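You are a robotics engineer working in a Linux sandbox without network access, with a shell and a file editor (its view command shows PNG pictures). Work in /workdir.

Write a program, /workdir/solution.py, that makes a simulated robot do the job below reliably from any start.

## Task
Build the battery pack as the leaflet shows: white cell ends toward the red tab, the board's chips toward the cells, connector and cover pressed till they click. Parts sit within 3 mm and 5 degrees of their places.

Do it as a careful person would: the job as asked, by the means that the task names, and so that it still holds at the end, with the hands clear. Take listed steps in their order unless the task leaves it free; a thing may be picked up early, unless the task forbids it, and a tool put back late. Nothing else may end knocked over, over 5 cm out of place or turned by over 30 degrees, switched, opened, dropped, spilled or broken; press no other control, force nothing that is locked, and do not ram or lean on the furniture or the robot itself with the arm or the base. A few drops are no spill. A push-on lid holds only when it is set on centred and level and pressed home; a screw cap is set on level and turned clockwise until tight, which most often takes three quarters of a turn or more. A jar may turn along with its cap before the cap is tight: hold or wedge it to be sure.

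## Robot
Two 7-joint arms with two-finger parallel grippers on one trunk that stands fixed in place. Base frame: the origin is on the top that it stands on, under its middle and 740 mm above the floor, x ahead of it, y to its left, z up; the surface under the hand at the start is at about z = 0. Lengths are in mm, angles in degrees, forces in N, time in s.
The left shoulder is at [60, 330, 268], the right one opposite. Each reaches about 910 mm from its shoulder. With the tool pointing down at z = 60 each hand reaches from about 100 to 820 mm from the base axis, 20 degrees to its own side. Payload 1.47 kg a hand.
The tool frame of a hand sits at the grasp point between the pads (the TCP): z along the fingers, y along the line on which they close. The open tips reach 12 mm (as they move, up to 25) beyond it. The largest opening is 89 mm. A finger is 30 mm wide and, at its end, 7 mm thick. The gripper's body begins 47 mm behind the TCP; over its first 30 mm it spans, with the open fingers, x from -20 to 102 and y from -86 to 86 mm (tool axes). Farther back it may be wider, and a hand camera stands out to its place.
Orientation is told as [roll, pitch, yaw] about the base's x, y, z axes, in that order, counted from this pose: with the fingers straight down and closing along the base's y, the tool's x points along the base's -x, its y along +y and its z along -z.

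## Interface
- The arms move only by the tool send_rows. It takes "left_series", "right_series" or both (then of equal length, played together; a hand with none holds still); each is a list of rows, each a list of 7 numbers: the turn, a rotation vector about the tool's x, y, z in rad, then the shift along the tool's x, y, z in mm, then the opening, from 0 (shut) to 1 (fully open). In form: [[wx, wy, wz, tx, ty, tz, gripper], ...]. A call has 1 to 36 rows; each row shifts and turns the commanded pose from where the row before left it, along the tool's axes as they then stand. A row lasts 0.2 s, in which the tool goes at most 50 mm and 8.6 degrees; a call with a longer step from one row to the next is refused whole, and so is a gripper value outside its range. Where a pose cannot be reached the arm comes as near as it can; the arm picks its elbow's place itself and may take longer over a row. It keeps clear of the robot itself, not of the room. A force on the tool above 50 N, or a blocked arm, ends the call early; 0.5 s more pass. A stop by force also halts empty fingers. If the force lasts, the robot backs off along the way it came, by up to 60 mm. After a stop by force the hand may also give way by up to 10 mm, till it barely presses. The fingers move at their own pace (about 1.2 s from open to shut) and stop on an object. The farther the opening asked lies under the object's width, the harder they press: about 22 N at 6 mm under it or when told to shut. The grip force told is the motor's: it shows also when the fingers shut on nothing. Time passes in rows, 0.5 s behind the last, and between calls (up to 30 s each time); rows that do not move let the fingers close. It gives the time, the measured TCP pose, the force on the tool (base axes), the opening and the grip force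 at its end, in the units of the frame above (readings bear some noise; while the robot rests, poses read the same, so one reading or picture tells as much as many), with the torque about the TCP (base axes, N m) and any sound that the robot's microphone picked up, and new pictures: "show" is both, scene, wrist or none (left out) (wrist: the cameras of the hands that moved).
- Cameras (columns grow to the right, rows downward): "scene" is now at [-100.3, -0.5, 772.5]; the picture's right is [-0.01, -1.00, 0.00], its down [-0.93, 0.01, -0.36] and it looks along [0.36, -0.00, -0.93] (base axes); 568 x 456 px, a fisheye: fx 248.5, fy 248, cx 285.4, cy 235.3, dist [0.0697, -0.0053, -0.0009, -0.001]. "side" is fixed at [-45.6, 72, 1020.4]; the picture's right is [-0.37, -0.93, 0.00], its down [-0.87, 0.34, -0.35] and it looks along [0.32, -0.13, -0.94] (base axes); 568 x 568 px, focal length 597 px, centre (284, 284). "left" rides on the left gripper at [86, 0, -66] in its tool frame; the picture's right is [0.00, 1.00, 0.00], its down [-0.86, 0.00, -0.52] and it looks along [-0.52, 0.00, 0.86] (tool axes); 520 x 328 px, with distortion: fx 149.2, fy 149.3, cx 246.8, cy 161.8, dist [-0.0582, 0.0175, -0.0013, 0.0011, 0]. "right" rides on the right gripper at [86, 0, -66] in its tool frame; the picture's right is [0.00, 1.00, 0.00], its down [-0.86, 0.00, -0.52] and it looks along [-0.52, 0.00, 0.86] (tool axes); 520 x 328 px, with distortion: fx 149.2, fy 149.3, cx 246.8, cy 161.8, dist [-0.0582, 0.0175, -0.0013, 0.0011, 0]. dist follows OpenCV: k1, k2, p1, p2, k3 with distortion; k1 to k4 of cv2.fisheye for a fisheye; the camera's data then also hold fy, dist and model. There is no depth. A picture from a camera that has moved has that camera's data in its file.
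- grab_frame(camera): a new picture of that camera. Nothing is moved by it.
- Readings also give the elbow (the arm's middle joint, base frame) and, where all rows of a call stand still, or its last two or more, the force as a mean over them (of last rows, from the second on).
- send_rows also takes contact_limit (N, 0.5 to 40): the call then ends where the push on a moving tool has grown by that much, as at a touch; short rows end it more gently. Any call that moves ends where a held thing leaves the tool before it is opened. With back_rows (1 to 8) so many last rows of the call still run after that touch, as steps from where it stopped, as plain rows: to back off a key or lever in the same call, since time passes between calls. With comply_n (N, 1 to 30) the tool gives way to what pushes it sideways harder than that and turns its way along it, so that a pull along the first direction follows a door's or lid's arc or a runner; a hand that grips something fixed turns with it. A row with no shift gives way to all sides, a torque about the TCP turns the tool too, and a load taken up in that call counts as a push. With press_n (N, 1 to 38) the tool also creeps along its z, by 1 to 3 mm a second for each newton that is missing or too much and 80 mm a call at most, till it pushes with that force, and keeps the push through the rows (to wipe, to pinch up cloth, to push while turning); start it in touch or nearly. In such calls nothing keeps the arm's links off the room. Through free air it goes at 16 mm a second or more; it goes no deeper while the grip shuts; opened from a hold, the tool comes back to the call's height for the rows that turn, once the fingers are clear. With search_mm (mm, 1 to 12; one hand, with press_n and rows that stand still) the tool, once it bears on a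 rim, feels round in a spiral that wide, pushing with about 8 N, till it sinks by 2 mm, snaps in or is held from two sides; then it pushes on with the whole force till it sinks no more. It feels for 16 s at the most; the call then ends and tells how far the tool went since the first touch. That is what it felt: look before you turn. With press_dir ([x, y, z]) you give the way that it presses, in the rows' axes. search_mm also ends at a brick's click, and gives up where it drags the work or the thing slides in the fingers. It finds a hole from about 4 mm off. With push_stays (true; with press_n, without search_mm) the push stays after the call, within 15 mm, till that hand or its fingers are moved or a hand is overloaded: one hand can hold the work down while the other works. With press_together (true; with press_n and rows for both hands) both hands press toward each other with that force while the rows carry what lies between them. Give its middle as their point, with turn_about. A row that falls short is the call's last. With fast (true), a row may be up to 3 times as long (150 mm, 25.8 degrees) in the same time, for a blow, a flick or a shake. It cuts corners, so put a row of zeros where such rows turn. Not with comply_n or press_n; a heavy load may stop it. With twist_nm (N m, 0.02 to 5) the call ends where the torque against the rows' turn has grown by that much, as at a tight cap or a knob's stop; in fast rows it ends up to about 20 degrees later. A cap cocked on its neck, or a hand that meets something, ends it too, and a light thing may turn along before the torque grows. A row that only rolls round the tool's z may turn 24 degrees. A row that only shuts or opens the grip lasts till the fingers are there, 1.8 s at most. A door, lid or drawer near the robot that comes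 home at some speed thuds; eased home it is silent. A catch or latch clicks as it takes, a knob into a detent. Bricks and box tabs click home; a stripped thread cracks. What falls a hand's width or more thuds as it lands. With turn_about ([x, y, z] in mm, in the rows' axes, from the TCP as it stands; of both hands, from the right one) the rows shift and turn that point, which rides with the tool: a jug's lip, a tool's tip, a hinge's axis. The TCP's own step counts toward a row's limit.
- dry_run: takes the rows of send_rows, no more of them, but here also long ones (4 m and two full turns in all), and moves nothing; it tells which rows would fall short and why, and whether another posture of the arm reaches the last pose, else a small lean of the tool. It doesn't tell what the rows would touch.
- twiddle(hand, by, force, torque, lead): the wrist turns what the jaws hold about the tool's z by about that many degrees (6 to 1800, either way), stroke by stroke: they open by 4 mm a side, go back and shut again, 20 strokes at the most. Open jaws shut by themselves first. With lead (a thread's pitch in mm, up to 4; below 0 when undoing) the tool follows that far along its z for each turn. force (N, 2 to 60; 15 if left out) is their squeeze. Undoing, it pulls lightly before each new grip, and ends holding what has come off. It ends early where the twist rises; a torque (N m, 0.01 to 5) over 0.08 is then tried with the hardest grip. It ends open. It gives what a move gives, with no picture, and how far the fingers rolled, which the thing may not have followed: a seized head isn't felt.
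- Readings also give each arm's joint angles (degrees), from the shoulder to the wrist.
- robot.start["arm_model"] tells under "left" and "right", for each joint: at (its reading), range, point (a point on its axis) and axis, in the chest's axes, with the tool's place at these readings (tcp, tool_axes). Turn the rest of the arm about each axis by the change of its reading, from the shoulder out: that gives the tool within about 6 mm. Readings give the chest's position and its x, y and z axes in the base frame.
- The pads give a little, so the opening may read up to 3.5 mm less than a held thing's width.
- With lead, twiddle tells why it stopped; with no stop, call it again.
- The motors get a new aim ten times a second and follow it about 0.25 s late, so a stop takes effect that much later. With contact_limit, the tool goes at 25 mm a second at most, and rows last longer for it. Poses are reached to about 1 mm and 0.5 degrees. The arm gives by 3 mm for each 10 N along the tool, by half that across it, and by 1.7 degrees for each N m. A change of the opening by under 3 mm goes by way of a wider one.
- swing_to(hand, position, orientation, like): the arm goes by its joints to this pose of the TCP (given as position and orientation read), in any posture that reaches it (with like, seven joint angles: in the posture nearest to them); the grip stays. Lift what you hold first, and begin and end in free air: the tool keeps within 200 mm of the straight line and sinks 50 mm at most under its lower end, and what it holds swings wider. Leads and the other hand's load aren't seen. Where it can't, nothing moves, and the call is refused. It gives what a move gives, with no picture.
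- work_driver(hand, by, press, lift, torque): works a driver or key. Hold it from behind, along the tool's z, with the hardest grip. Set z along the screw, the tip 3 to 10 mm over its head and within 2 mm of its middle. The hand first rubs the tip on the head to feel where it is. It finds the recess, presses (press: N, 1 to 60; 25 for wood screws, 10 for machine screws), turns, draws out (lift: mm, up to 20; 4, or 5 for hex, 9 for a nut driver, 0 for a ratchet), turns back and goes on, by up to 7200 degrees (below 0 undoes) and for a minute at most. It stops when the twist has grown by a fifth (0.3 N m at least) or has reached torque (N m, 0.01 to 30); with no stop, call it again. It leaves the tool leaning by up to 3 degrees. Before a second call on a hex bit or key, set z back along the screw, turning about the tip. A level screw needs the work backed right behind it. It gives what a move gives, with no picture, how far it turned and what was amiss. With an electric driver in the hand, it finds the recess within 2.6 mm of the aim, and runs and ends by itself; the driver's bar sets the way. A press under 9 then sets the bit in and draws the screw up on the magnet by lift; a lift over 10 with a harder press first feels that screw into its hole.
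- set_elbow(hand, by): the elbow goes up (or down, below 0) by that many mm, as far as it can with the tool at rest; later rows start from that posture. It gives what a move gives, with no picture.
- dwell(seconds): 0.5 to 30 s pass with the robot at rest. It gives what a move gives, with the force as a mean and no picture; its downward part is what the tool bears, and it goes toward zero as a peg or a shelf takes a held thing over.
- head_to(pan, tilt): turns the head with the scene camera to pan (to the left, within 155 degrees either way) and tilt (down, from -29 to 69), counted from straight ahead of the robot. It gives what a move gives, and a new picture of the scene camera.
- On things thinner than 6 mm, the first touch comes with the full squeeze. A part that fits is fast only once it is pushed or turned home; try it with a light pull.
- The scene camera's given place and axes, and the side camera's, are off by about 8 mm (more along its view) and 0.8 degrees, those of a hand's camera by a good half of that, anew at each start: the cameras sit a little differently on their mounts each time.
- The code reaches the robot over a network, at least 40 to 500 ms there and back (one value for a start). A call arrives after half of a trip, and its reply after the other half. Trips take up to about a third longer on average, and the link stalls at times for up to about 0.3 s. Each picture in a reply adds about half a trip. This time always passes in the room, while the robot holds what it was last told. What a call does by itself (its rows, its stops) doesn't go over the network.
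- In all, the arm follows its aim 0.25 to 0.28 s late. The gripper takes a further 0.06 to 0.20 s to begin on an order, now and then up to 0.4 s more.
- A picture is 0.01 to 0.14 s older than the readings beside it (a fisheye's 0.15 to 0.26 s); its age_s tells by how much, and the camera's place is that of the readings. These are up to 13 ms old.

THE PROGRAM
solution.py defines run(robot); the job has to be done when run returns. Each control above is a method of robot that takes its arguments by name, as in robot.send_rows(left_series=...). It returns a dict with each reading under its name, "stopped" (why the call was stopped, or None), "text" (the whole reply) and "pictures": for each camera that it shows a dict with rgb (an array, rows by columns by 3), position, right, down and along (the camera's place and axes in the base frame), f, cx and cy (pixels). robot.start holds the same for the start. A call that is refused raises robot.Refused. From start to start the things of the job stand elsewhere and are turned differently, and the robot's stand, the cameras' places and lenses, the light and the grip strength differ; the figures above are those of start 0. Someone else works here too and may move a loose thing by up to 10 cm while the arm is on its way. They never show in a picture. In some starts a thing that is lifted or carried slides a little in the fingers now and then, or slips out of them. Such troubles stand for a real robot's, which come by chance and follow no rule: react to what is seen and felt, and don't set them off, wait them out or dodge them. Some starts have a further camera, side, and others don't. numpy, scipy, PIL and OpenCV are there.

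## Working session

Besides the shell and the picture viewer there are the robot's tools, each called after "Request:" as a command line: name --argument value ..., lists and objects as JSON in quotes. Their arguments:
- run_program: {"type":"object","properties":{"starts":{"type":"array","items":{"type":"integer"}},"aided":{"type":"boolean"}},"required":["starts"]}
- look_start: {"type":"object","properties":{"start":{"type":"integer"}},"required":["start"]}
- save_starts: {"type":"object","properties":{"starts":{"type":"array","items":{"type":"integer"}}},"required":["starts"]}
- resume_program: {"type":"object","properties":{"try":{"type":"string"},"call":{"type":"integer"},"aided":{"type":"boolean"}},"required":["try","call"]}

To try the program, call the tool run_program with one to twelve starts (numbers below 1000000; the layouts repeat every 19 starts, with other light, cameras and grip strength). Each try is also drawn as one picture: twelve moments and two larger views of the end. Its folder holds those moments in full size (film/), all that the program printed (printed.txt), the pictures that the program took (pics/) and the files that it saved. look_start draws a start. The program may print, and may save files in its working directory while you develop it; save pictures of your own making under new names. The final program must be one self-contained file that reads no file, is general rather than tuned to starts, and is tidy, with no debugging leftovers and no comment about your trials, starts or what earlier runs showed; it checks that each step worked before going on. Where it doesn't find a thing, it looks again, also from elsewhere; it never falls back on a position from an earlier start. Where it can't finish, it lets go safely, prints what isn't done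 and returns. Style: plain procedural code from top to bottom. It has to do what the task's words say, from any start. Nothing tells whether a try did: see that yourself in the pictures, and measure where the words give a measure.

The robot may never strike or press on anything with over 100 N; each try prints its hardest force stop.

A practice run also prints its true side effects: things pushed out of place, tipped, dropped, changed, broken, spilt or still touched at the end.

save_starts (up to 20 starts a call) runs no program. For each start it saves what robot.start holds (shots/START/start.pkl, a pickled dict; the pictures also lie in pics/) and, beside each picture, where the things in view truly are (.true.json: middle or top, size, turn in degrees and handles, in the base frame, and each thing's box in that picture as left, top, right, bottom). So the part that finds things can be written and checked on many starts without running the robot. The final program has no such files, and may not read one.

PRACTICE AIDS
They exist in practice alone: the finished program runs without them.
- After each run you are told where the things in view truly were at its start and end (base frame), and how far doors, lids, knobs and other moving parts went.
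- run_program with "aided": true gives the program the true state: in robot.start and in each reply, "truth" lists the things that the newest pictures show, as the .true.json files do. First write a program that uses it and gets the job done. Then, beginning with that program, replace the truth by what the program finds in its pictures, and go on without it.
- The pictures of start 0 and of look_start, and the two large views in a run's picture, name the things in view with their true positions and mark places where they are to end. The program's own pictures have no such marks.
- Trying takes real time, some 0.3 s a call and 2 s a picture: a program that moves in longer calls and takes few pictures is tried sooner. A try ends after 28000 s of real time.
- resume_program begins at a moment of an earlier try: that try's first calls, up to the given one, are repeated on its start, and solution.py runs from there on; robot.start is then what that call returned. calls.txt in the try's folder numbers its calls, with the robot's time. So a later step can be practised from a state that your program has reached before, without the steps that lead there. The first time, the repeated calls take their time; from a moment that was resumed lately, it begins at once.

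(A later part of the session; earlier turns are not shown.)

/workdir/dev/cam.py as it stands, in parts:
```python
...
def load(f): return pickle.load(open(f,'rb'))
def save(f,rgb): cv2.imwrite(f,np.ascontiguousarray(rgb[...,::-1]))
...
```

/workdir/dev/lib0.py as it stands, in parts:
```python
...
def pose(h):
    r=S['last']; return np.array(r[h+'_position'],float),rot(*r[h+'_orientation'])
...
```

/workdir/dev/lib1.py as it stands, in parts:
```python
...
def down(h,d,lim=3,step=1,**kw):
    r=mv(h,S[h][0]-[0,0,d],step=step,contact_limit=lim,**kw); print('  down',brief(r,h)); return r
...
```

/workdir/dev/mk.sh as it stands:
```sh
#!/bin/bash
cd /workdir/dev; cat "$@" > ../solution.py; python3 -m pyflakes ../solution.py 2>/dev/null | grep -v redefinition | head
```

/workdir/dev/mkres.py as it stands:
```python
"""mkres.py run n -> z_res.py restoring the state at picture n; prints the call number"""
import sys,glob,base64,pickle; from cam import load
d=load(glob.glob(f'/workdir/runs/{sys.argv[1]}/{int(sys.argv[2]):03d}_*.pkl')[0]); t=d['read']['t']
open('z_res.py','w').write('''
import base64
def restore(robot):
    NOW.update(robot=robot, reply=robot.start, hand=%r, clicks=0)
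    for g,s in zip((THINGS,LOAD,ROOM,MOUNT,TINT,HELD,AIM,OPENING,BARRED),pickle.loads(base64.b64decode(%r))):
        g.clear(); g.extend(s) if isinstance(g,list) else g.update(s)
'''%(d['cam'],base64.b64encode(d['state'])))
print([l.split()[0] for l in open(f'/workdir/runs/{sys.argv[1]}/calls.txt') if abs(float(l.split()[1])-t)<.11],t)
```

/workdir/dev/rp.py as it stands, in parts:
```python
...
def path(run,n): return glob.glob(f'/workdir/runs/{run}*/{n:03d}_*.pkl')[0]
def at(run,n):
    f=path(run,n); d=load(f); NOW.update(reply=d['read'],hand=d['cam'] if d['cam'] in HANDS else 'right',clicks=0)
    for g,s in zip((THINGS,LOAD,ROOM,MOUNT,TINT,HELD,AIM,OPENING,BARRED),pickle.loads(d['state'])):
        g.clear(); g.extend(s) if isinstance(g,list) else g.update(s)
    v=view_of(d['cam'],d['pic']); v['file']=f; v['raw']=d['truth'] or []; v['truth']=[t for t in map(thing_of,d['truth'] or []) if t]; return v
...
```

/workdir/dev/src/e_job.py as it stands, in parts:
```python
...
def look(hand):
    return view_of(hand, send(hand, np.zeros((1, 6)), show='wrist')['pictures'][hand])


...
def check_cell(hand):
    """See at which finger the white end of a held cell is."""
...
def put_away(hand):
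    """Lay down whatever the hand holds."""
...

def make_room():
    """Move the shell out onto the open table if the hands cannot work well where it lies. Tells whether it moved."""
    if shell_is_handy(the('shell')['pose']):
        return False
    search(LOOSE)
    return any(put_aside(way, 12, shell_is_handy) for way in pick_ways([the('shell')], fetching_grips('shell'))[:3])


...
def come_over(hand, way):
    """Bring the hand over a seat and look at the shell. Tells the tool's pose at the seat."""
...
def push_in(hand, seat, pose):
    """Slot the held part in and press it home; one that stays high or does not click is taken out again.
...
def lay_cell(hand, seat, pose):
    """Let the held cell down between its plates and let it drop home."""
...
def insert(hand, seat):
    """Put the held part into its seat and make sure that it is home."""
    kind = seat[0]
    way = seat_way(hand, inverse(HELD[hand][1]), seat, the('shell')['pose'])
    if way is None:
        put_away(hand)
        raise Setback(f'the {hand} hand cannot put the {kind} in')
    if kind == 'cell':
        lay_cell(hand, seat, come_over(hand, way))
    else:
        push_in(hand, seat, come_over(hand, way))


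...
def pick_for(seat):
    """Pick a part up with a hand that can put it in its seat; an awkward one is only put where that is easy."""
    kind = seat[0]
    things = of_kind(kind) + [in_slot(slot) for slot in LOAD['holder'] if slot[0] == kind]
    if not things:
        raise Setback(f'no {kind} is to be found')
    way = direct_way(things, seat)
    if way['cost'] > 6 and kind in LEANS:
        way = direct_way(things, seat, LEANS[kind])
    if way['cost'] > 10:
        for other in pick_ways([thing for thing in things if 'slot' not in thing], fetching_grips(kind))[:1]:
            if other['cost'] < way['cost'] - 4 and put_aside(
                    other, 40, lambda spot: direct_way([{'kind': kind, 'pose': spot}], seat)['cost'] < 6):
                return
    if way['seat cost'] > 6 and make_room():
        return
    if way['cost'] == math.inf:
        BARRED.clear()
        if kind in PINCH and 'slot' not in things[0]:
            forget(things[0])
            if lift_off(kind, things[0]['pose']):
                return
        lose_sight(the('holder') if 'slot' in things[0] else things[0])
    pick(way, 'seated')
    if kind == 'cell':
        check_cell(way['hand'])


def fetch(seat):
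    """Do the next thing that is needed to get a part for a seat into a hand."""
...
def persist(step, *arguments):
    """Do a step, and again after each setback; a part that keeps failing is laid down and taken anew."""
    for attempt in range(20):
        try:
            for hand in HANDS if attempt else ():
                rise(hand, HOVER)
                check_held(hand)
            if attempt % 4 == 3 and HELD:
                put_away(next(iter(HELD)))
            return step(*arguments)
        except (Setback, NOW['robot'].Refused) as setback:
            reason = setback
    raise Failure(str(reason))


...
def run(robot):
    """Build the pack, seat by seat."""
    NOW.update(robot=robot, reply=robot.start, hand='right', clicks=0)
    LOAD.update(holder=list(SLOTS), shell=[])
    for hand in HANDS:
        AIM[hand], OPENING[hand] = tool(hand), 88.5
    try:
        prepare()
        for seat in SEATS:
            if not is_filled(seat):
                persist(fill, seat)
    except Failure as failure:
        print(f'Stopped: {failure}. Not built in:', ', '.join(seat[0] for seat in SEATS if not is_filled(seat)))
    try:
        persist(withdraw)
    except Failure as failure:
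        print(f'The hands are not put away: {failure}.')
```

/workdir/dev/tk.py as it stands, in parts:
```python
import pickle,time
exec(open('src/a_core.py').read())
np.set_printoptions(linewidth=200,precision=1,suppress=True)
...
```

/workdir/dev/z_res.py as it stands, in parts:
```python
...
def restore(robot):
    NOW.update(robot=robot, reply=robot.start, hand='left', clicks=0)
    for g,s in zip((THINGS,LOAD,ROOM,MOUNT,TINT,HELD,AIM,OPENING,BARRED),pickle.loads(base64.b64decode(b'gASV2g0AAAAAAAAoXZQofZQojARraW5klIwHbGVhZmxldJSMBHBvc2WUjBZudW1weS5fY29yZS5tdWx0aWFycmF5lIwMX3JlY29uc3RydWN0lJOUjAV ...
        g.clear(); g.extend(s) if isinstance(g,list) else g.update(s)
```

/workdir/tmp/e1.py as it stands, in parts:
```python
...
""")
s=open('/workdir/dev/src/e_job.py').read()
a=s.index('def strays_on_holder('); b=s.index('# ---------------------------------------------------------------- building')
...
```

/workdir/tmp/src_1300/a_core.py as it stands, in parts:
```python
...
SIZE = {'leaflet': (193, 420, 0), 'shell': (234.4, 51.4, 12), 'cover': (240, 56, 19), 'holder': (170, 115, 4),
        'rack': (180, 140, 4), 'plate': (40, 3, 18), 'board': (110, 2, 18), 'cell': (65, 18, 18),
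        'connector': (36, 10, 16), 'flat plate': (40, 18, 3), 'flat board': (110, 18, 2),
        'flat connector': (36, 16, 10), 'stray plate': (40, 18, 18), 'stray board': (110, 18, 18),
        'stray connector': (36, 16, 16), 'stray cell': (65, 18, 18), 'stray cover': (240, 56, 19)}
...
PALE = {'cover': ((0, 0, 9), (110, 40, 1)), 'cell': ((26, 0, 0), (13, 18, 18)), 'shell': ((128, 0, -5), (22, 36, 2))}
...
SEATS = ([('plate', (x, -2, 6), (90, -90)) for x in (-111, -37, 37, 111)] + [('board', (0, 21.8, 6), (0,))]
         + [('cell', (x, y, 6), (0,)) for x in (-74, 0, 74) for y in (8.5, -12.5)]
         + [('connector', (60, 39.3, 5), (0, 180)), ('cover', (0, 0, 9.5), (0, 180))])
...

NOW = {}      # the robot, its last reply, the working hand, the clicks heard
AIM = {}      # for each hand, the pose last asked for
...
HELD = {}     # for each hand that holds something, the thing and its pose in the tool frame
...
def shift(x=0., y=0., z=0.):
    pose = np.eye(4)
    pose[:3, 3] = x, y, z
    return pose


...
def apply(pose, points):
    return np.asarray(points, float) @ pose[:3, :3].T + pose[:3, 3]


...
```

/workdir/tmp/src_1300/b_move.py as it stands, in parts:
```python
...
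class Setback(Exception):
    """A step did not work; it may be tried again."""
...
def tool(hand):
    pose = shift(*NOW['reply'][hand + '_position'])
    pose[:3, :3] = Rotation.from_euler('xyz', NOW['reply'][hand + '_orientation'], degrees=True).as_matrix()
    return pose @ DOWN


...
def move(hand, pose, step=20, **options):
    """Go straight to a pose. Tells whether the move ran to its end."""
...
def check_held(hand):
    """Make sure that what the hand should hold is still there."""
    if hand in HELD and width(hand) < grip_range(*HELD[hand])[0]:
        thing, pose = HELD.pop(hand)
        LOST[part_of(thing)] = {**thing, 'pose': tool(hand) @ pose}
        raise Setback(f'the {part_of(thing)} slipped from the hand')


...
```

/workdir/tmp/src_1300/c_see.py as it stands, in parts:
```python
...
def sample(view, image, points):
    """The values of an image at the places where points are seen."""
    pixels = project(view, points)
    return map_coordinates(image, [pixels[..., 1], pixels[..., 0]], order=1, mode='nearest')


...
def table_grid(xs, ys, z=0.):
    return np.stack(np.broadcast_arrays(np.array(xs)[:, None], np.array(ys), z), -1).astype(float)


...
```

```bash
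cd /workdir/dev; python3 - <<'E'
p='src/e_job.py'; s=open(p).read()
def rep(a,b):
    global s
    assert s.count(a)==1,(s.count(a),a); s=s.replace(a,b)
rep('''def make_room():''','''def check_cover(hand):
    """See by its label that the held cover is centred between the fingers; if it is not, lay it down."""
    view, (thing, pose), along = look(hand), HELD[hand], np.arange(-90, 100, 0.5)
    check_held(hand)
    top = table_grid(along, (-13.5, 0, 13.5), pose[2, 3] - SIZE['cover'][2] / 2)
    light = np.log(sample(view, view['rgb'].mean(-1), apply(tool(hand), top)).max(1) + 8)
    away = np.abs(along - along[:, None])
    patterns = 2. * (away < PALE['cover'][1][0] / 2) - (away < SIZE['cover'][0] / 2)
    middle = along[np.argmax(patterns @ np.tanh(4 * (light - np.percentile(light, (5, 95)).mean())))]
    if abs(middle) > 7:
        HELD[hand] = thing, shift(x=middle - pose[0, 3]) @ pose
        put_away(hand)
        raise Setback(f'the cover was {abs(middle):.0f} mm off centre in the fingers')


def make_room():''')
rep('''    if kind == 'cell':
        lay_cell(hand, seat, come_over(hand, way))
    else:
        push_in(hand, seat, come_over(hand, way))
''','''    pose = come_over(hand, way)
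    if kind == 'cover':
        check_cover(hand)
    if kind == 'cell':
        lay_cell(hand, seat, pose)
    else:
        push_in(hand, seat, pose)
''')
rep('''        check_cell(way['hand'])
''','''        check_cell(way['hand'])
    if kind == 'cover':
        check_cover(way['hand'])
''')
rep('''            reason = setback
''','''            reason = setback
            print(f'Setback: {reason}.')
''')
open(p,'w').write(s)
E
cat > z_cov.py <<'E'

# ---- forced off-centre cover grips (development only)
OFFS=list(OFFSETS)
_pick=pick
def pick(way,held_as):
    global reach_down, grip_and_lift
    if way['thing']['kind']!='cover' or not OFFS: return _pick(way,held_as)
    off=OFFS.pop(0); rd,gl=reach_down,grip_and_lift
    def reach_down(w):
        move(w['hand'],AIM[w['hand']]@shift(x=-off)); rd({**w,'grip':{**w['grip'],'pose':w['grip']['pose']@shift(x=-off)}})
    def grip_and_lift(h,t,p,s=0): gl(h,t,shift(x=-off)@p,s)
    log('FORCED',off)
    try: _pick(way,held_as)
    finally: reach_down,grip_and_lift=rd,gl
def run(robot):
    restore(robot)
    persist(fill,SEATS[-1]); persist(withdraw)
E
grep -n "DONE 1[23]\|fit #7[5-9]\|fit #80" ../runs/041_start236/log.txt | tail -20; grep -n "DONE 1[23]\|fit #9[0-7]" ../runs/041_start239/log.txt | tail -22; cat cs.py ver.py | head -60
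```

```text
203: 553.8     fit #75 connector (208.1 -241.9 8.0|120.1) d (-0.3 -1.1 0.0|-0.1) [91] 12
206: 563.8     fit #76 shell (307.8 -3.6 6.0|-85.5) d (0.5 -0.0 0.0|-0.0) [78 93] 47
215: 580.3 fill DONE 12 connector
217: 586.4     fit #77 leaflet (476.8 -56.0 0.0|-0.7) d (0.0 5.9 0.0|0.1) [93] 17
218: 586.4     fit #77 shell (308.5 -2.7 6.0|-85.4) d (-0.8 0.8 0.0|0.1) [71] 13
219: 586.4     fit #77 cover (417.9 9.4 9.5|94.2) d (0.7 -0.1 0.0|0.1) [99] 75
221: 591.2     fit #78 leaflet (475.5 -56.5 0.0|-0.8) d (-1.3 -0.5 0.0|-0.1) [77] 0
222: 591.2     fit #78 shell (308.0 -3.7 6.0|-84.9) d (0.9 -0.5 0.0|0.5) [79] 19
223: 591.2     fit #78 cover (417.8 9.6 9.5|94.2) d (0.1 0.1 0.0|-0.0) [99 99] 140
226: 604.2     fit #79 shell (308.2 -3.0 6.0|-85.5) d (-0.7 0.2 0.0|-0.6) [95] 5
227: 607.9     fit #80 shell (308.2 -3.0 6.0|-85.5) d (-0.0 -0.0 0.0|-0.0) [ 95 100] 5
234: 625.1 fill DONE 13 cover
242: 614.3     fit #90 cell (196.4 -11.8 12.0|-98.6) d (1.0 -0.0 0.0|0.2) [100] 19
244: 616.6     fit #91 shell (220.4 60.2 6.0|-98.9) d (0.2 0.1 0.0|0.0) [98] 22
246: 624.1     fit #92 connector (139.0 -169.1 8.0|165.5) d (0.0 -0.5 0.0|-0.7) [100] 12
250: 635.4     fit #93 shell (220.3 59.7 6.0|-98.9) d (0.5 -0.0 0.0|0.0) [96 83] 42
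257: 651.5 fill DONE 12 connector
259: 657.1     fit #94 leaflet (530.3 -126.7 0.0|1.0) d (0.7 -3.4 0.0|0.3) [77] 5
260: 657.1     fit #94 cover (471.7 -109.7 9.5|88.2) d (0.0 -0.2 0.0|-0.1) [99] 74
261: 661.7     fit #95 leaflet (529.6 -116.0 0.0|1.0) d (-0.5 10.7 0.0|0.0) [86] 3
262: 661.7     fit #95 cover (471.6 -109.8 9.5|88.2) d (-0.1 0.0 0.0|-0.0) [99 88] 148
265: 673.6     fit #96 shell (220.8 59.6 6.0|-98.9) d (0.0 0.5 0.0|-0.0) [99] 4
266: 677.4     fit #97 shell (220.8 59.6 6.0|-98.9) d (-0.0 -0.0 0.0|0.0) [ 99 100] 4
274: 694.1 fill DONE 13 cover
from rp import *
out=[]
for d in sorted(glob.glob('/workdir/runs/01[5-7]_*')):
    run=os.path.basename(d); s=int(run.split('start')[1]); tr=[t for t in layout(s) if t['kind']=='connector'][0]['pose']
    for f in sorted(glob.glob(d+'/[0-9][0-9][0-9]_*.pkl')):
        n=int(os.path.basename(f)[:3])
        if n<5 or n>130: continue
        st=load(f); T,Ld=pickle.loads(st['state'])[:2]
        if st['read'][st['cam']+'_position'][2]<140 if st['cam']!='scene' else True: continue
        if any(p[0]=='connector' for p in Ld['shell']) or any(h[0]=='connector' for h in st['held'].values()): break
        v=at(run,n); e=v['pose']; c=apply(e,[0,0,0]); ray=apply(v['carrier']@shift(*MOUNT[v['camera']][:3,3]),[-0.34,0,0.94])-c; c=(c-ray*c[2]/ray[2])[:2]
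        for score,pose,dec in matches(v,'connector',c,250,screens('connector')):
            t={'kind':'connector','pose':laid_down(v,'connector',pose)}; sh,hold=fit([v],t,(8,4,1))
            out.append((run,n,score,sh[0],hold,apart(t['pose'],tr),apart(t['pose'],e),t['pose']))
pickle.dump(out,open('/workdir/tmp/cs.pkl','wb'))
import numpy as np
# shell, 6 cells, 4 plates, board, connector, cover: x y z yaw
D={246:"303 -156 6 -87 305 -222 12 -87 278 -150 12 -87 296 -74 12 -87 274 -75 12 -87 282 -223 12 -87 300 -148 12 -86 296 -259 12 -86 291 -185 12 -86 288 -112 12 -86 283 -38 12 94 313 -147 12 -87 334 -206 11 -87 292 -148 16 -87",
247:"216 -156 6 -39 251 -217 12 -39 136 -123 12 -39 194 -171 12 -39 208 -153 12 -39 152 -106 12 -39 266 -199 12 -39 230 -184 12 -39 173 -137 12 -39 287 -231 12 -39 116 -91 12 -39 216 -143 12 -39 273 -168 11 141 202 -160 16 -39",
248:"307 -131 6 -99 285 -119 12 -99 274 -192 12 -99 296 -45 12 -99 318 -49 12 -99 307 -122 12 -99 295 -195 12 -99 301 -84 12 -99 279 -230 12 -99 290 -157 12 81 312 -11 12 81 319 -124 12 -99 327 -186 11 82 297 -120 16 -99",
249:"372 -120 6 -96 349 -108 12 -96 355 -35 12 -96 379 -37 12 -96 370 -111 12 -96 363 -185 12 -96 341 -182 12 -96 371 0 12 -96 363 -73 12 -96 356 -146 12 -96 348 -220 12 -96 383 -112 12 -96 394 -174 11 -96 362 -110 16 -96",
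250:"377 2 6 -94 358 86 12 -94 348 -61 12 -94 375 11 12 -93 380 84 12 -94 370 -63 12 -94 353 12 12 -94 372 122 12 -94 362 -25 12 86 367 48 12 -94 356 -99 12 86 388 10 12 -94 401 -51 11 -94 366 11 16 -94",
251:"353 19 6 -95 346 -46 12 -95 337 104 12 -95 330 30 12 -95 324 -43 12 -95 352 28 12 -95 359 102 12 -95 351 139 12 85 345 65 12 -95 337 -8 12 -95 331 -81 12 -95 365 27 12 -95 377 -35 11 85 343 29 16 -95",
252:"266 -28 6 -93 265 -19 12 -93 246 55 12 -92 242 -19 12 -92 268 54 12 -93 261 -93 12 -93 239 -92 12 -93 258 92 12 88 255 18 12 88 252 -55 12 87 249 -129 12 87 277 -20 12 -93 292 -80 11 -93 255 -19 16 -93",
253:"325 -17 6 -86 301 -11 12 -86 294 64 12 -86 317 65 12 -85 322 -9 12 -86 328 -82 12 -86 306 -84 12 -86 302 101 12 -86 308 27 12 -85 315 -47 12 94 320 -120 12 -85 335 -7 12 -86 357 -66 11 95 313 -9 16 -86",
254:"203 -67 6 -90 201 -133 12 -90 200 -59 12 -90 179 15 12 -90 178 -59 12 -90 200 14 12 -90 179 -133 12 -90 189 52 12 -90 190 -22 12 91 189 -96 12 -90 191 -169 12 -90 213 -59 12 -90 231 -119 11 -90 192 -59 16 -90",
255:"322 -10 6 -86 313 72 12 -86 325 -76 12 -86 319 -2 12 -86 303 -77 12 -86 297 -4 12 -85 292 70 12 -86 300 107 12 95 305 34 12 94 311 -40 12 94 316 -114 12 94 332 -1 12 -86 354 -60 11 -86 310 -3 16 94"}
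SE={'cell':[(x,y,12) for x in(-74,0,74) for y in(8.5,-12.5)],'plate':[(x,-2,12) for x in(-111,-37,37,111)],'board':[(0,21.8,12)],'conn':[(60,39.3,11)],'cover':[(0,0,15.5)]}
K=['cell']*6+['plate']*4+['board','conn','cover']
for s,t in D.items():
    A=np.array(t.split(),float).reshape(14,4); a=np.radians(A[0,3]); R=np.array([[np.cos(a),-np.sin(a)],[np.sin(a),np.cos(a)]]); o=A[0,:2]+R@(-8.5,-11.2); used=set(); worst=(0,''); wy=0
    for k,r in zip(K,A[1:]):
        p=np.r_[(r[:2]-o)@R,r[2]]; d=[np.linalg.norm(p-q) for q in SE[k]]; used.add((k,int(np.argmin(d)))); worst=max(worst,(min(d),k))
        m=360 if k in('cell','board') else 180; wy=max(wy,abs((r[3]-A[0,3]+m/2)%m-m/2))
    print(s,'seats',len(used),'worst %.1f mm (%s)'%worst,'yaw',wy)
```

```bash
cd /workdir/dev; python3 mkres.py 041_start236 77; echo; echo 'OFFSETS=(-70,55,-12)' > /workdir/tmp/o.py; ./mk.sh src/*.py z_dev.py z_res.py /workdir/tmp/o.py z_cov.py; python3 -c "import ast;ast.parse(open('/workdir/solution.py').read())"
```

```text
['395'] 586.4
```

Request:
resume_program --try "041_start236" --call 395

```text
start 236: the program ran to its end; ended at 716 s after 87 calls; force stops 0; side effects: none; picture: runs/045_start236/film.png
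truly, at the start (base frame, mm): battery shell middle [318.0, -9.0, 6.0], turned -86.0 degrees; battery cell middle [202.0, 217.0, 9.0], turned 79.0 degrees; battery cell middle [398.0, 392.0, 9.0], turned -96.0 degrees; battery cell middle [440.0, 209.0, 9.0], turned -106.0 degrees; battery cell middle [111.0, 72.0, 9.0], turned -38.0 degrees; battery cell middle [503.0, 349.0, 9.0], turned -35.0 degrees; battery cell middle [201.0, -75.0, 9.0], turned -5.0 degrees; contact plate middle [332.0, -237.0, 13.0], turned -109.0 degrees; contact plate middle [319.0, -274.0, 13.0], turned -109.0 degrees; contact plate middle [306.0, -312.0, 13.0], turned -109.0 degrees; contact plate middle [293.0, -350.0, 13.0], turned -109.0 degrees; protection board middle [374.0, -314.0, 13.0], turned -109.0 degrees; connector block middle [208.0, -242.0, 8.0], turned -60.0 degrees; battery cover middle [418.0, 9.0, 10.0], turned -86.0 degrees; slotted plate holder middle [336.0, -301.0, 5.0], turned -109.0 degrees; leaflet middle [570.0, -61.0, 133.0], turned -91.0 degrees
truly, at the end (base frame, mm): battery shell middle [320.0, -11.0, 6.0], turned -86.0 degrees; battery cell middle [323.0, -76.0, 12.0], turned -86.0 degrees; battery cell middle [290.0, 70.0, 12.0], turned -86.0 degrees; battery cell middle [301.0, -79.0, 12.0], turned -86.0 degrees; battery cell middle [295.0, -5.0, 12.0], turned -86.0 degrees; battery cell middle [317.0, -3.0, 12.0], turned -86.0 degrees; contact plate middle [298.0, 107.0, 12.0], turned -85.0 degrees; contact plate middle [304.0, 33.0, 12.0], turned -85.0 degrees; contact plate middle [309.0, -40.0, 12.0], turned -86.0 degrees; contact plate middle [315.0, -114.0, 12.0], turned 94.0 degrees; protection board middle [330.0, -1.0, 12.0], turned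 -86.0 degrees; connector block middle [352.0, -60.0, 11.0], turned -86.0 degrees; battery cover middle [309.0, -3.0, 16.0], turned -86.0 degrees
Setback: the cover was 68 mm off centre in the fingers.
Setback: the cover was 56 mm off centre in the fingers.
Setback: the cover was 12 mm off centre in the fingers.
```

```bash
cd /workdir; cat runs/045_start236/log.txt | cut -c1-170; cd dev; python3 mkres.py 041_start239 94; echo 'OFFSETS=(90,-25,5)' > /workdir/tmp/o.py; ./mk.sh src/*.py z_dev.py z_res.py /workdir/tmp/o.py z_cov.py
```

```text
 593.5 FORCED -70
 593.5 pick cover left cost 0.0 grip 0.0 (417.8 8.8 9.5|94.1) [ 41.9  14.8  -0.  125.3   0.   39.9 -44. ]
 595.2     fit #1 leaflet (476.5 -56.0 0.0|-0.8) d (-0.3 6.0 0.0|-0.0) [93] 17
 595.2     fit #1 shell (308.7 -1.8 6.0|-85.4) d (-1.7 1.0 0.0|0.1) [77] 14
 595.2     fit #1 cover (417.7 9.8 9.5|94.1) d (1.0 0.0 0.0|-0.0) [98] 75
 598.8   swing off 4.51632932029225 [ 41.9  14.8  -0.  125.3   0.   39.9 -44. ] [ 37.4  15.    4.5 125.4  -1.7  39.7 -42.9] None
 599.6     fit #2 leaflet (475.7 -56.5 0.0|-0.8) d (-0.8 -0.5 0.0|0.0) [80] 0
 599.6     fit #2 shell (308.3 -3.2 6.0|-84.9) d (1.3 -0.5 0.0|0.5) [79] 21
 599.6     fit #2 cover (417.8 9.7 9.5|94.1) d (-0.1 -0.0 0.0|0.0) [98 98] 140
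 601.1 reach_down cover (417.8 9.7 9.5|94.1)
 604.9 lower z 28.5 of 28.0 False
 609.8 set_down (224.8 -67.3 28.4|-85.9)
 616.2 lower z 28.7 of 26.4 True
 619.6 SETBACK the cover was 68 mm off centre in the fingers #3
 619.6 FORCED 55
 619.6 pick cover left cost 0.0 grip 0.0 (220.1 -0.5 9.5|94.0) [ 64.2  -3.7  -0.  149.2  -0.   34.4 -21.8]
 624.5     fit #4 shell (308.1 -1.9 6.0|-85.5) d (-1.2 -0.1 0.0|-0.6) [89] 12
 624.5     fit #4 cover (220.0 0.9 9.5|94.1) d (1.4 -0.1 0.0|0.1) [92] 75
 627.3   swing off 9.500000000000174 [ 64.2  -3.7  -0.  149.2  -0.   34.4 -21.8] [ 54.9  -3.8   9.5 149.4   0.8  34.2 -22.4] None
 628.1     fit #5 shell (308.5 -2.7 6.0|-85.7) d (0.7 0.3 0.0|-0.2) [95] 21
 628.1     fit #5 cover (220.1 0.7 9.5|94.0) d (-0.2 -0.1 0.0|-0.0) [92 98] 149
 629.5 reach_down cover (220.1 0.7 9.5|94.0)
 633.2 lower z 28.0 of 28.0 False
 638.1 set_down (215.9 55.4 28.0|-85.8)
 639.4   swing off 3.399999999999993 [ 60.4 -13.3   0.  159.2   0.   34.1 -25.4] [ 57.2 -13.4   3.4 159.3   1.5  34.1 -26.5] None
 642.7 lower z 28.3 of 26.0 True
 646.0 SETBACK the cover was 56 mm off centre in the fingers #6
 646.0 FORCED -12
 646.0 pick cover left cost 0.0 grip 0.0 (220.3 -0.4 9.5|94.2) [ 64.1  -3.7  -0.  149.3  -0.   34.4 -21.7]
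 650.8     fit #7 shell (308.3 -2.7 6.0|-85.5) d (0.0 -0.2 0.0|0.2) [97] 11
 650.8     fit #7 cover (220.1 -0.7 9.5|94.2) d (-0.3 0.2 0.0|0.0) [87] 75
 653.6   swing off 4.70000000000005 [ 64.1  -3.7  -0.  149.3  -0.   34.4 -21.7] [ 59.5  -3.8   4.7 149.4   0.5  34.2 -22.1] None
 654.4     fit #8 shell (308.6 -2.6 6.0|-85.6) d (-0.1 0.3 0.0|-0.2) [94] 21
 654.4     fit #8 cover (220.2 -0.5 9.5|94.2) d (0.2 -0.0 0.0|-0.0) [ 87 100] 149
 655.3 reach_down cover (220.2 -0.5 9.5|94.2)
 659.1 lower z 27.4 of 28.0 False
 664.0 set_down (220.8 -12.0 27.4|-86.0)
 665.2   swing off 6.100000000000101 [ 64.8  -1.8  -0.  147.1  -0.   34.7 -21.2] [ 58.8  -1.7   6.1 147.1   0.3  34.5 -21.4] None
 668.6 lower z 27.9 of 25.4 True
 672.1 SETBACK the cover was 12 mm off centre in the fingers #9
 672.1 pick cover left cost 0.0 grip 0.0 (220.6 -0.6 9.5|94.0) [ 64.1  -3.6  -0.  149.2  -0.   34.4 -21.9]
 675.9   swing off 3.9999999999997278 [  57.9   -0.3    0.   145.4    0.    35.  -118.1] [  53.9   -0.3    4.   145.4    0.1   34.9 -118.4] None
 676.7     fit #10 shell (308.5 -2.4 6.0|-85.4) d (-0.2 0.0 0.0|0.3) [97] 11
 676.7     fit #10 cover (220.6 0.2 9.5|94.1) d (0.8 -0.1 0.0|0.1) [95] 75
 679.5   swing off 10.70000000000015 [ 64.1  -3.6  -0.  149.2  -0.   34.4 -21.9] [ 53.5  -3.5  10.7 149.    1.4  34.7 -23.1] None
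 680.5     fit #11 shell (308.3 -2.6 6.0|-85.7) d (0.2 -0.3 0.0|-0.3) [93] 20
 680.5     fit #11 cover (220.5 0.1 9.5|94.1) d (-0.0 0.1 0.0|-0.0) [ 96 100] 149
 680.5 reach_down cover (220.5 0.1 9.5|94.1)
 684.4 lower z 28.2 of 28.0 False
 693.0     fit #13 shell (308.6 -2.4 6.0|-85.5) d (-0.1 0.3 0.0|0.2) [95] 4
 696.5     fit #14 shell (308.6 -2.4 6.0|-85.5) d (-0.0 -0.0 0.0|-0.0) [ 95 100] 4
 701.8 lower z 39.7 of 28.2 True
 703.4   heard snap
 703.4 press 18 N -> z 33.8 F [-4.4, 9.6, 17.8] M [-0.12, 0.05, 0.14]
 709.8 lower z 49.3 of 44.4 True
 711.4 press 6 N -> z 49.2 F [-1.1, 2.5, 5.5] M [-0.05, -0.02, 0.04]
 712.8 press_home cover -0.2 True -1
 713.6 fill DONE 13 cover
['431'] 657.1
```

View /workdir/runs/045_start236/film.png

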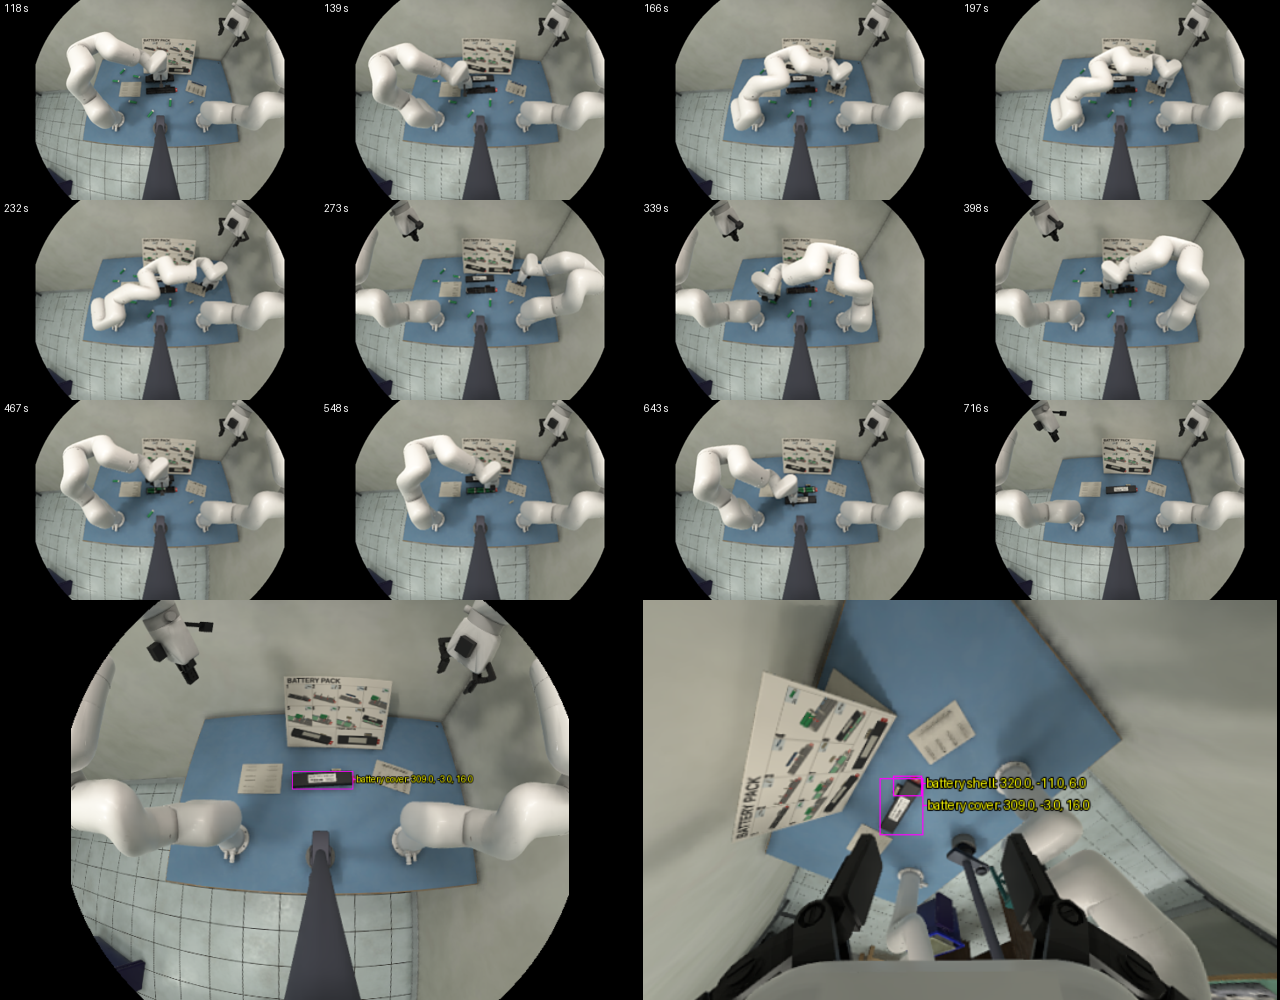

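Request:
resume_program --try "041_start239" --call 431

```text
start 239: the program ran to its end; ended at 849 s after 135 calls; force stops 0; side effects: none; picture: runs/046_start239/film.png
truly, at the start (base frame, mm): battery shell middle [173.0, 133.0, 6.0], turned -69.0 degrees; battery cell middle [552.0, 280.0, 9.0], turned 62.0 degrees; battery cell middle [383.0, -184.0, 9.0], turned -98.0 degrees; battery cell middle [360.0, 153.0, 13.0], turned -69.0 degrees; battery cell middle [246.0, -153.0, 9.0], turned -117.0 degrees; battery cell middle [366.0, 300.0, 9.0], turned 33.0 degrees; battery cell middle [294.0, -11.0, 9.0], turned -90.0 degrees; contact plate middle [366.0, -333.0, 13.0], turned -90.0 degrees; contact plate middle [366.0, -373.0, 13.0], turned -90.0 degrees; contact plate middle [367.0, -413.0, 13.0], turned -90.0 degrees; contact plate middle [367.0, -453.0, 13.0], turned -90.0 degrees; protection board middle [431.0, -392.0, 13.0], turned -90.0 degrees; connector block middle [139.0, -169.0, 8.0], turned 165.0 degrees; battery cover middle [472.0, -110.0, 10.0], turned -92.0 degrees; ribbed cell holder middle [370.0, 152.0, 4.0], turned -90.0 degrees; leaflet middle [624.0, -123.0, 133.0], turned -89.0 degrees
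truly, at the end (base frame, mm): battery shell middle [230.0, 48.0, 6.0], turned -99.0 degrees; battery cell middle [218.0, -17.0, 12.0], turned -99.0 degrees; battery cell middle [229.0, 57.0, 12.0], turned -99.0 degrees; battery cell middle [241.0, 130.0, 12.0], turned -99.0 degrees; battery cell middle [208.0, 60.0, 12.0], turned -99.0 degrees; battery cell middle [197.0, -13.0, 12.0], turned -99.0 degrees; battery cell middle [219.0, 133.0, 12.0], turned -99.0 degrees; contact plate middle [201.0, -51.0, 12.0], turned 81.0 degrees; contact plate middle [213.0, 22.0, 12.0], turned -99.0 degrees; contact plate middle [225.0, 94.0, 12.0], turned 81.0 degrees; contact plate middle [237.0, 167.0, 12.0], turned 81.0 degrees; protection board middle [242.0, 54.0, 12.0], turned -99.0 degrees; connector block middle [250.0, -7.0, 11.0], turned 81.0 degrees; battery cover middle [221.0, 58.0, 16.0], turned -99.0 degrees
Setback: the cover was 90 mm off centre in the fingers.
Setback: the cover was 25 mm off centre in the fingers.
Setback: the cover does not go into its seat.
```

```bash
cd /workdir; cat runs/046_start239/log.txt | cut -c1-150 | grep -v "fit #\|swing off"
```

```text
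 661.5 FORCED 90
 661.5 pick cover left cost 0.0 grip 0.0 (471.4 -109.7 9.5|88.3) [ 46.9  34.8  -0.   93.9   0.   51.3 -44.8]
 669.4 reach_down cover (471.9 -109.6 9.5|88.2)
 673.2 lower z 28.1 of 28.0 False
 678.0 set_down (402.8 -30.5 27.9|-91.8)
 682.6 lower z 27.8 of 25.9 True
 685.9 SETBACK the cover was 90 mm off centre in the fingers #3
 685.9 FORCED -25
 685.9 pick cover left cost 0.0 grip 0.0 (400.9 -120.5 9.5|88.2) [ 52.9  28.3  -0.  104.5   0.   47.2 -38.9]
 695.2 reach_down cover (400.9 -120.9 9.5|88.1)
 699.1 lower z 27.8 of 28.0 False
 703.7 set_down (399.2 -145.0 27.8|-91.9)
 708.2 lower z 28.1 of 25.8 True
 711.6 SETBACK the cover was 25 mm off centre in the fingers #6
 711.6 FORCED 5
 711.6 pick cover left cost 0.0 grip 0.0 (400.5 -120.5 9.5|88.1) [ 52.9  28.3  -0.  104.6   0.   47.1 -39. ]
 720.7 reach_down cover (400.6 -120.5 9.5|88.1)
 724.4 lower z 27.9 of 28.0 False
 741.8 lower z 37.2 of 27.9 True
 743.4 press 18 N -> z 36.7 F [-5.2, 2.6, 17.8] M [-0.17, -0.19, 0.01]
 747.5 lower z 37.0 of 27.9 True
 749.1 press 18 N -> z 36.4 F [-5.5, 3.6, 16.8] M [-0.1, -0.16, 0.01]
 753.4 lower z 37.0 of 27.9 True
 755.0 press 18 N -> z 36.4 F [-1.2, 3.6, 18.3] M [-0.14, -0.16, 0.01]
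 758.7 lower z 43.8 of 27.9 True
 760.3 press 18 N -> z 43.1 F [-1.6, 0.8, 17.0] M [-0.19, 0.13, 0.04]
 764.0 lower z 43.4 of 27.9 True
 765.5 press 18 N -> z 38.7 F [-4.9, 2.6, 17.3] M [-0.13, -0.19, 0.17]
 769.7 lower z 36.5 of 27.9 True
 771.3 press 18 N -> z 36.0 F [-3.5, 2.3, 17.7] M [-0.07, 0.08, 0.04]
 775.1 lower z 39.8 of 27.9 True
 776.7 press 18 N -> z 38.0 F [-1.4, 4.0, 17.7] M [-0.13, 0.04, 0.09]
 780.9 lower z 35.7 of 27.9 True
 782.5 press 18 N -> z 35.1 F [-4.2, 2.8, 17.1] M [-0.12, -0.21, 0.07]
 786.5 lower z 39.6 of 27.9 True
 788.1 press 18 N -> z 39.0 F [-0.6, 5.1, 17.6] M [-0.28, 0.08, -0.02]
 792.3 lower z 34.0 of 27.9 True
 793.9 press 18 N -> z 33.7 F [-4.3, 3.7, 16.2] M [-0.07, -0.1, 0.08]
 793.9 SETBACK the cover does not go into its seat #12
 796.3 set_down (320.0 -100.2 27.9|-98.4)
 801.5 lower z 28.1 of 25.9 True
 804.8 pick cover left cost 0.0 grip 0.0 (320.9 -101.0 9.5|81.6) [ 58.8  18.4   0.  120.   -0.   41.6 -39.6]
 813.1 reach_down cover (319.1 -105.1 9.5|81.9)
 817.0 lower z 28.1 of 28.0 False
 834.5   heard snap
 834.5 lower z 34.2 of 28.1 True
 836.1 press 18 N -> z 33.9 F [-3.5, 7.6, 16.8] M [-0.14, -0.05, 0.06]
 842.5 lower z 49.2 of 44.4 True
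 844.0 press 6 N -> z 49.1 F [-0.9, 2.3, 6.1] M [-0.06, -0.0, 0.05]
 845.4 press_home cover -0.3 True -1
 846.2 fill DONE 13 cover
```

View /workdir/runs/046_start239/film.png

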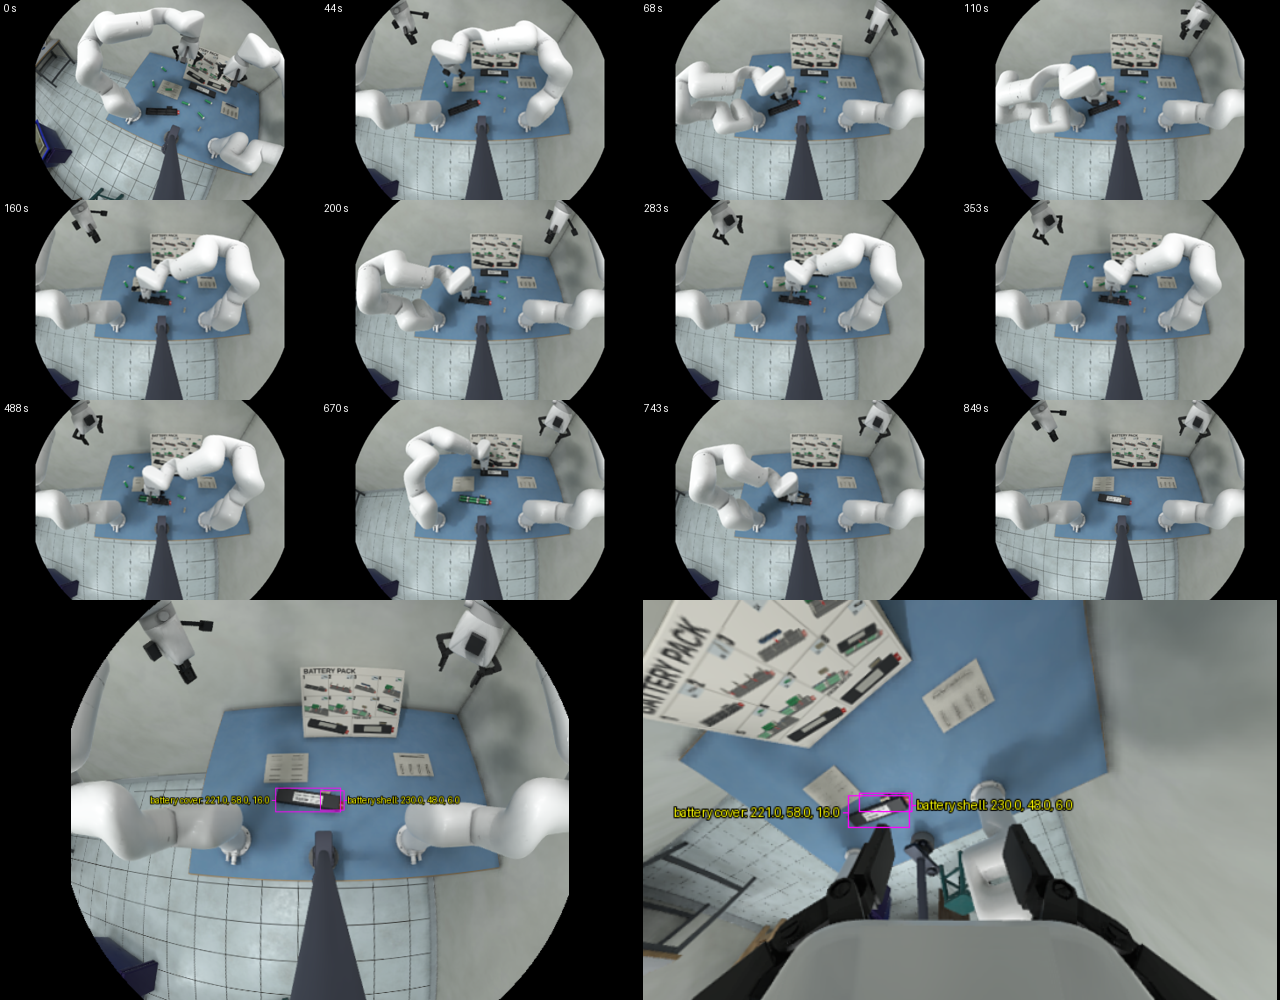

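```bash
cd /workdir/dev; cat > cv2x.py <<'E'
from rp import *
from PIL import Image
import json
along = np.arange(-90, 100, 0.5); R=[]; prof=[]
def add(name,v,T,z):
    light=np.log(sample(v,v['rgb'].mean(-1),apply(T,table_grid(along,(-13.5,0,13.5),z))).max(1)+8)
    t=np.tanh(4*(light-np.percentile(light,(5,95)).mean())); prof.append(t)
    R.append((t[(along>66)&(along<85)].mean(),t[(along<-68)].mean(),t[abs(along)<45].mean(),name))
for d in sorted(glob.glob('/workdir/runs/0[1234]*')):
    if d[14:17] in('045','046'): continue
    for f in sorted(glob.glob(d+'/[0-9][0-9][0-9]_*.pkl'))[-6:]:
        D=load(f)
        if any(k=='cover' for k,_ in D.get('held',{}).values()) and 'state' in D:
            try: v=at(os.path.basename(d),int(os.path.basename(f)[:3]))
            except Exception: continue
            add(f[14:],v,tool(D['cam']),HELD[D['cam']][1][2,3]-9.5)
print(len(R))
for k in (0,1): print([(round(float(r[k]),2),r[3]) for r in sorted(R,key=lambda r:-r[k])[:5]])
print([(round(float(r[2]),2),r[3]) for r in sorted(R,key=lambda r:r[2])[:5]])
Image.fromarray(np.repeat(np.repeat(np.clip(128+np.array(prof)*127,0,255).astype(np.uint8),8,0),3,1)).save('/workdir/tmp/a.png')
E
python3 cv2x.py
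```

```text
87
[(0.12, '028_start109/082_left.pkl'), (0.1, '041_start236/080_left.pkl'), (-0.01, '016_start61/090_left.pkl'), (-0.12, '037_start215/093_left.pkl'), (-0.16, '041_start244/085_left.pkl')]
[(-0.36, '017_start89/113_right.pkl'), (-0.47, '028_start107/098_right.pkl'), (-0.86, '037_start225/080_left.pkl'), (-0.87, '037_start210/099_left.pkl'), (-0.93, '041_start245/080_right.pkl')]
[(0.4, '017_start91/076_left.pkl'), (0.52, '028_start100/080_right.pkl'), (0.56, '041_start238/100_right.pkl'), (0.58, '037_start226/082_right.pkl'), (0.58, '028_start100/079_right.pkl')]
```

View /workdir/tmp/a.png

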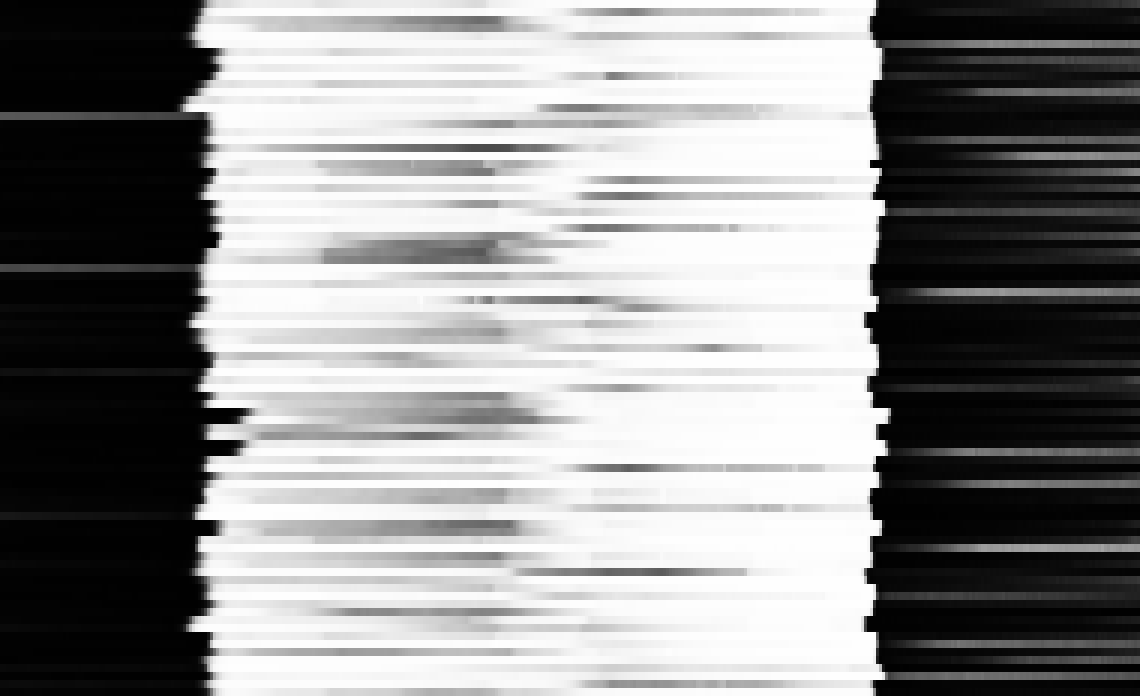

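```bash
cd /workdir/dev; python3 - <<'E'
def edit(p,pairs):
    s=open(p).read()
    for a,b in pairs:
        assert s.count(a)==1,(s.count(a),a); s=s.replace(a,b)
    open(p,'w').write(s)
edit('src/e_job.py',[('''    """See by its label that the held cover is centred between the fingers; if it is not, lay it down."""
''','''    """See by its label that the held cover is centred between the fingers; if it is not, lay it down.

    That is done a few times at most, since a gleam on the cover may pass for its label.
    """
'''),('''    if abs(middle) > 7:
''','''    if abs(middle) > 7 and NOW['regrips'] < 4:
        NOW['regrips'] += 1
'''),("hand='right', clicks=0)","hand='right', clicks=0, regrips=0)")])
edit('src/a_core.py',[("the working hand, the clicks heard","the working hand, the clicks heard, the cover's regrips")])
E
sed -i 's/hand=%r, clicks=0/hand=%r, clicks=0, regrips=0/' mkres.py
./mk.sh src/*.py; python3 lint.py; wc -l ../solution.py; diff ../tmp/final_1300.py ../solution.py; cp ../solution.py ../tmp/final_1400.py; cp -r src ../tmp/src_1400
```

```text
1848 ../solution.py
108c108
< NOW = {}      # the robot, its last reply, the working hand, the clicks heard
---
> NOW = {}      # the robot, its last reply, the working hand, the clicks heard, the cover's regrips
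1353a1354,1372
> def check_cover(hand):
>     """See by its label that the held cover is centred between the fingers; if it is not, lay it down.
> 
>     That is done a few times at most, since a gleam on the cover may pass for its label.
>     """
>     view, (thing, pose), along = look(hand), HELD[hand], np.arange(-90, 100, 0.5)
>     check_held(hand)
>     top = table_grid(along, (-13.5, 0, 13.5), pose[2, 3] - SIZE['cover'][2] / 2)
>     light = np.log(sample(view, view['rgb'].mean(-1), apply(tool(hand), top)).max(1) + 8)
>     away = np.abs(along - along[:, None])
>     patterns = 2. * (away < PALE['cover'][1][0] / 2) - (away < SIZE['cover'][0] / 2)
>     middle = along[np.argmax(patterns @ np.tanh(4 * (light - np.percentile(light, (5, 95)).mean())))]
>     if abs(middle) > 7 and NOW['regrips'] < 4:
>         NOW['regrips'] += 1
>         HELD[hand] = thing, shift(x=middle - pose[0, 3]) @ pose
>         put_away(hand)
>         raise Setback(f'the cover was {abs(middle):.0f} mm off centre in the fingers')
> 
> 
1675a1695,1697
>     pose = come_over(hand, way)
>     if kind == 'cover':
>         check_cover(hand)
1677c1699
<         lay_cell(hand, seat, come_over(hand, way))
---
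>         lay_cell(hand, seat, pose)
1679c1701
<         push_in(hand, seat, come_over(hand, way))
---
>         push_in(hand, seat, pose)
1721a1744,1745
>     if kind == 'cover':
>         check_cover(way['hand'])
1775a1800
>             print(f'Setback: {reason}.')
1809c1834
<     NOW.update(robot=robot, reply=robot.start, hand='right', clicks=0)
---
>     NOW.update(robot=robot, reply=robot.start, hand='right', clicks=0, regrips=0)
```

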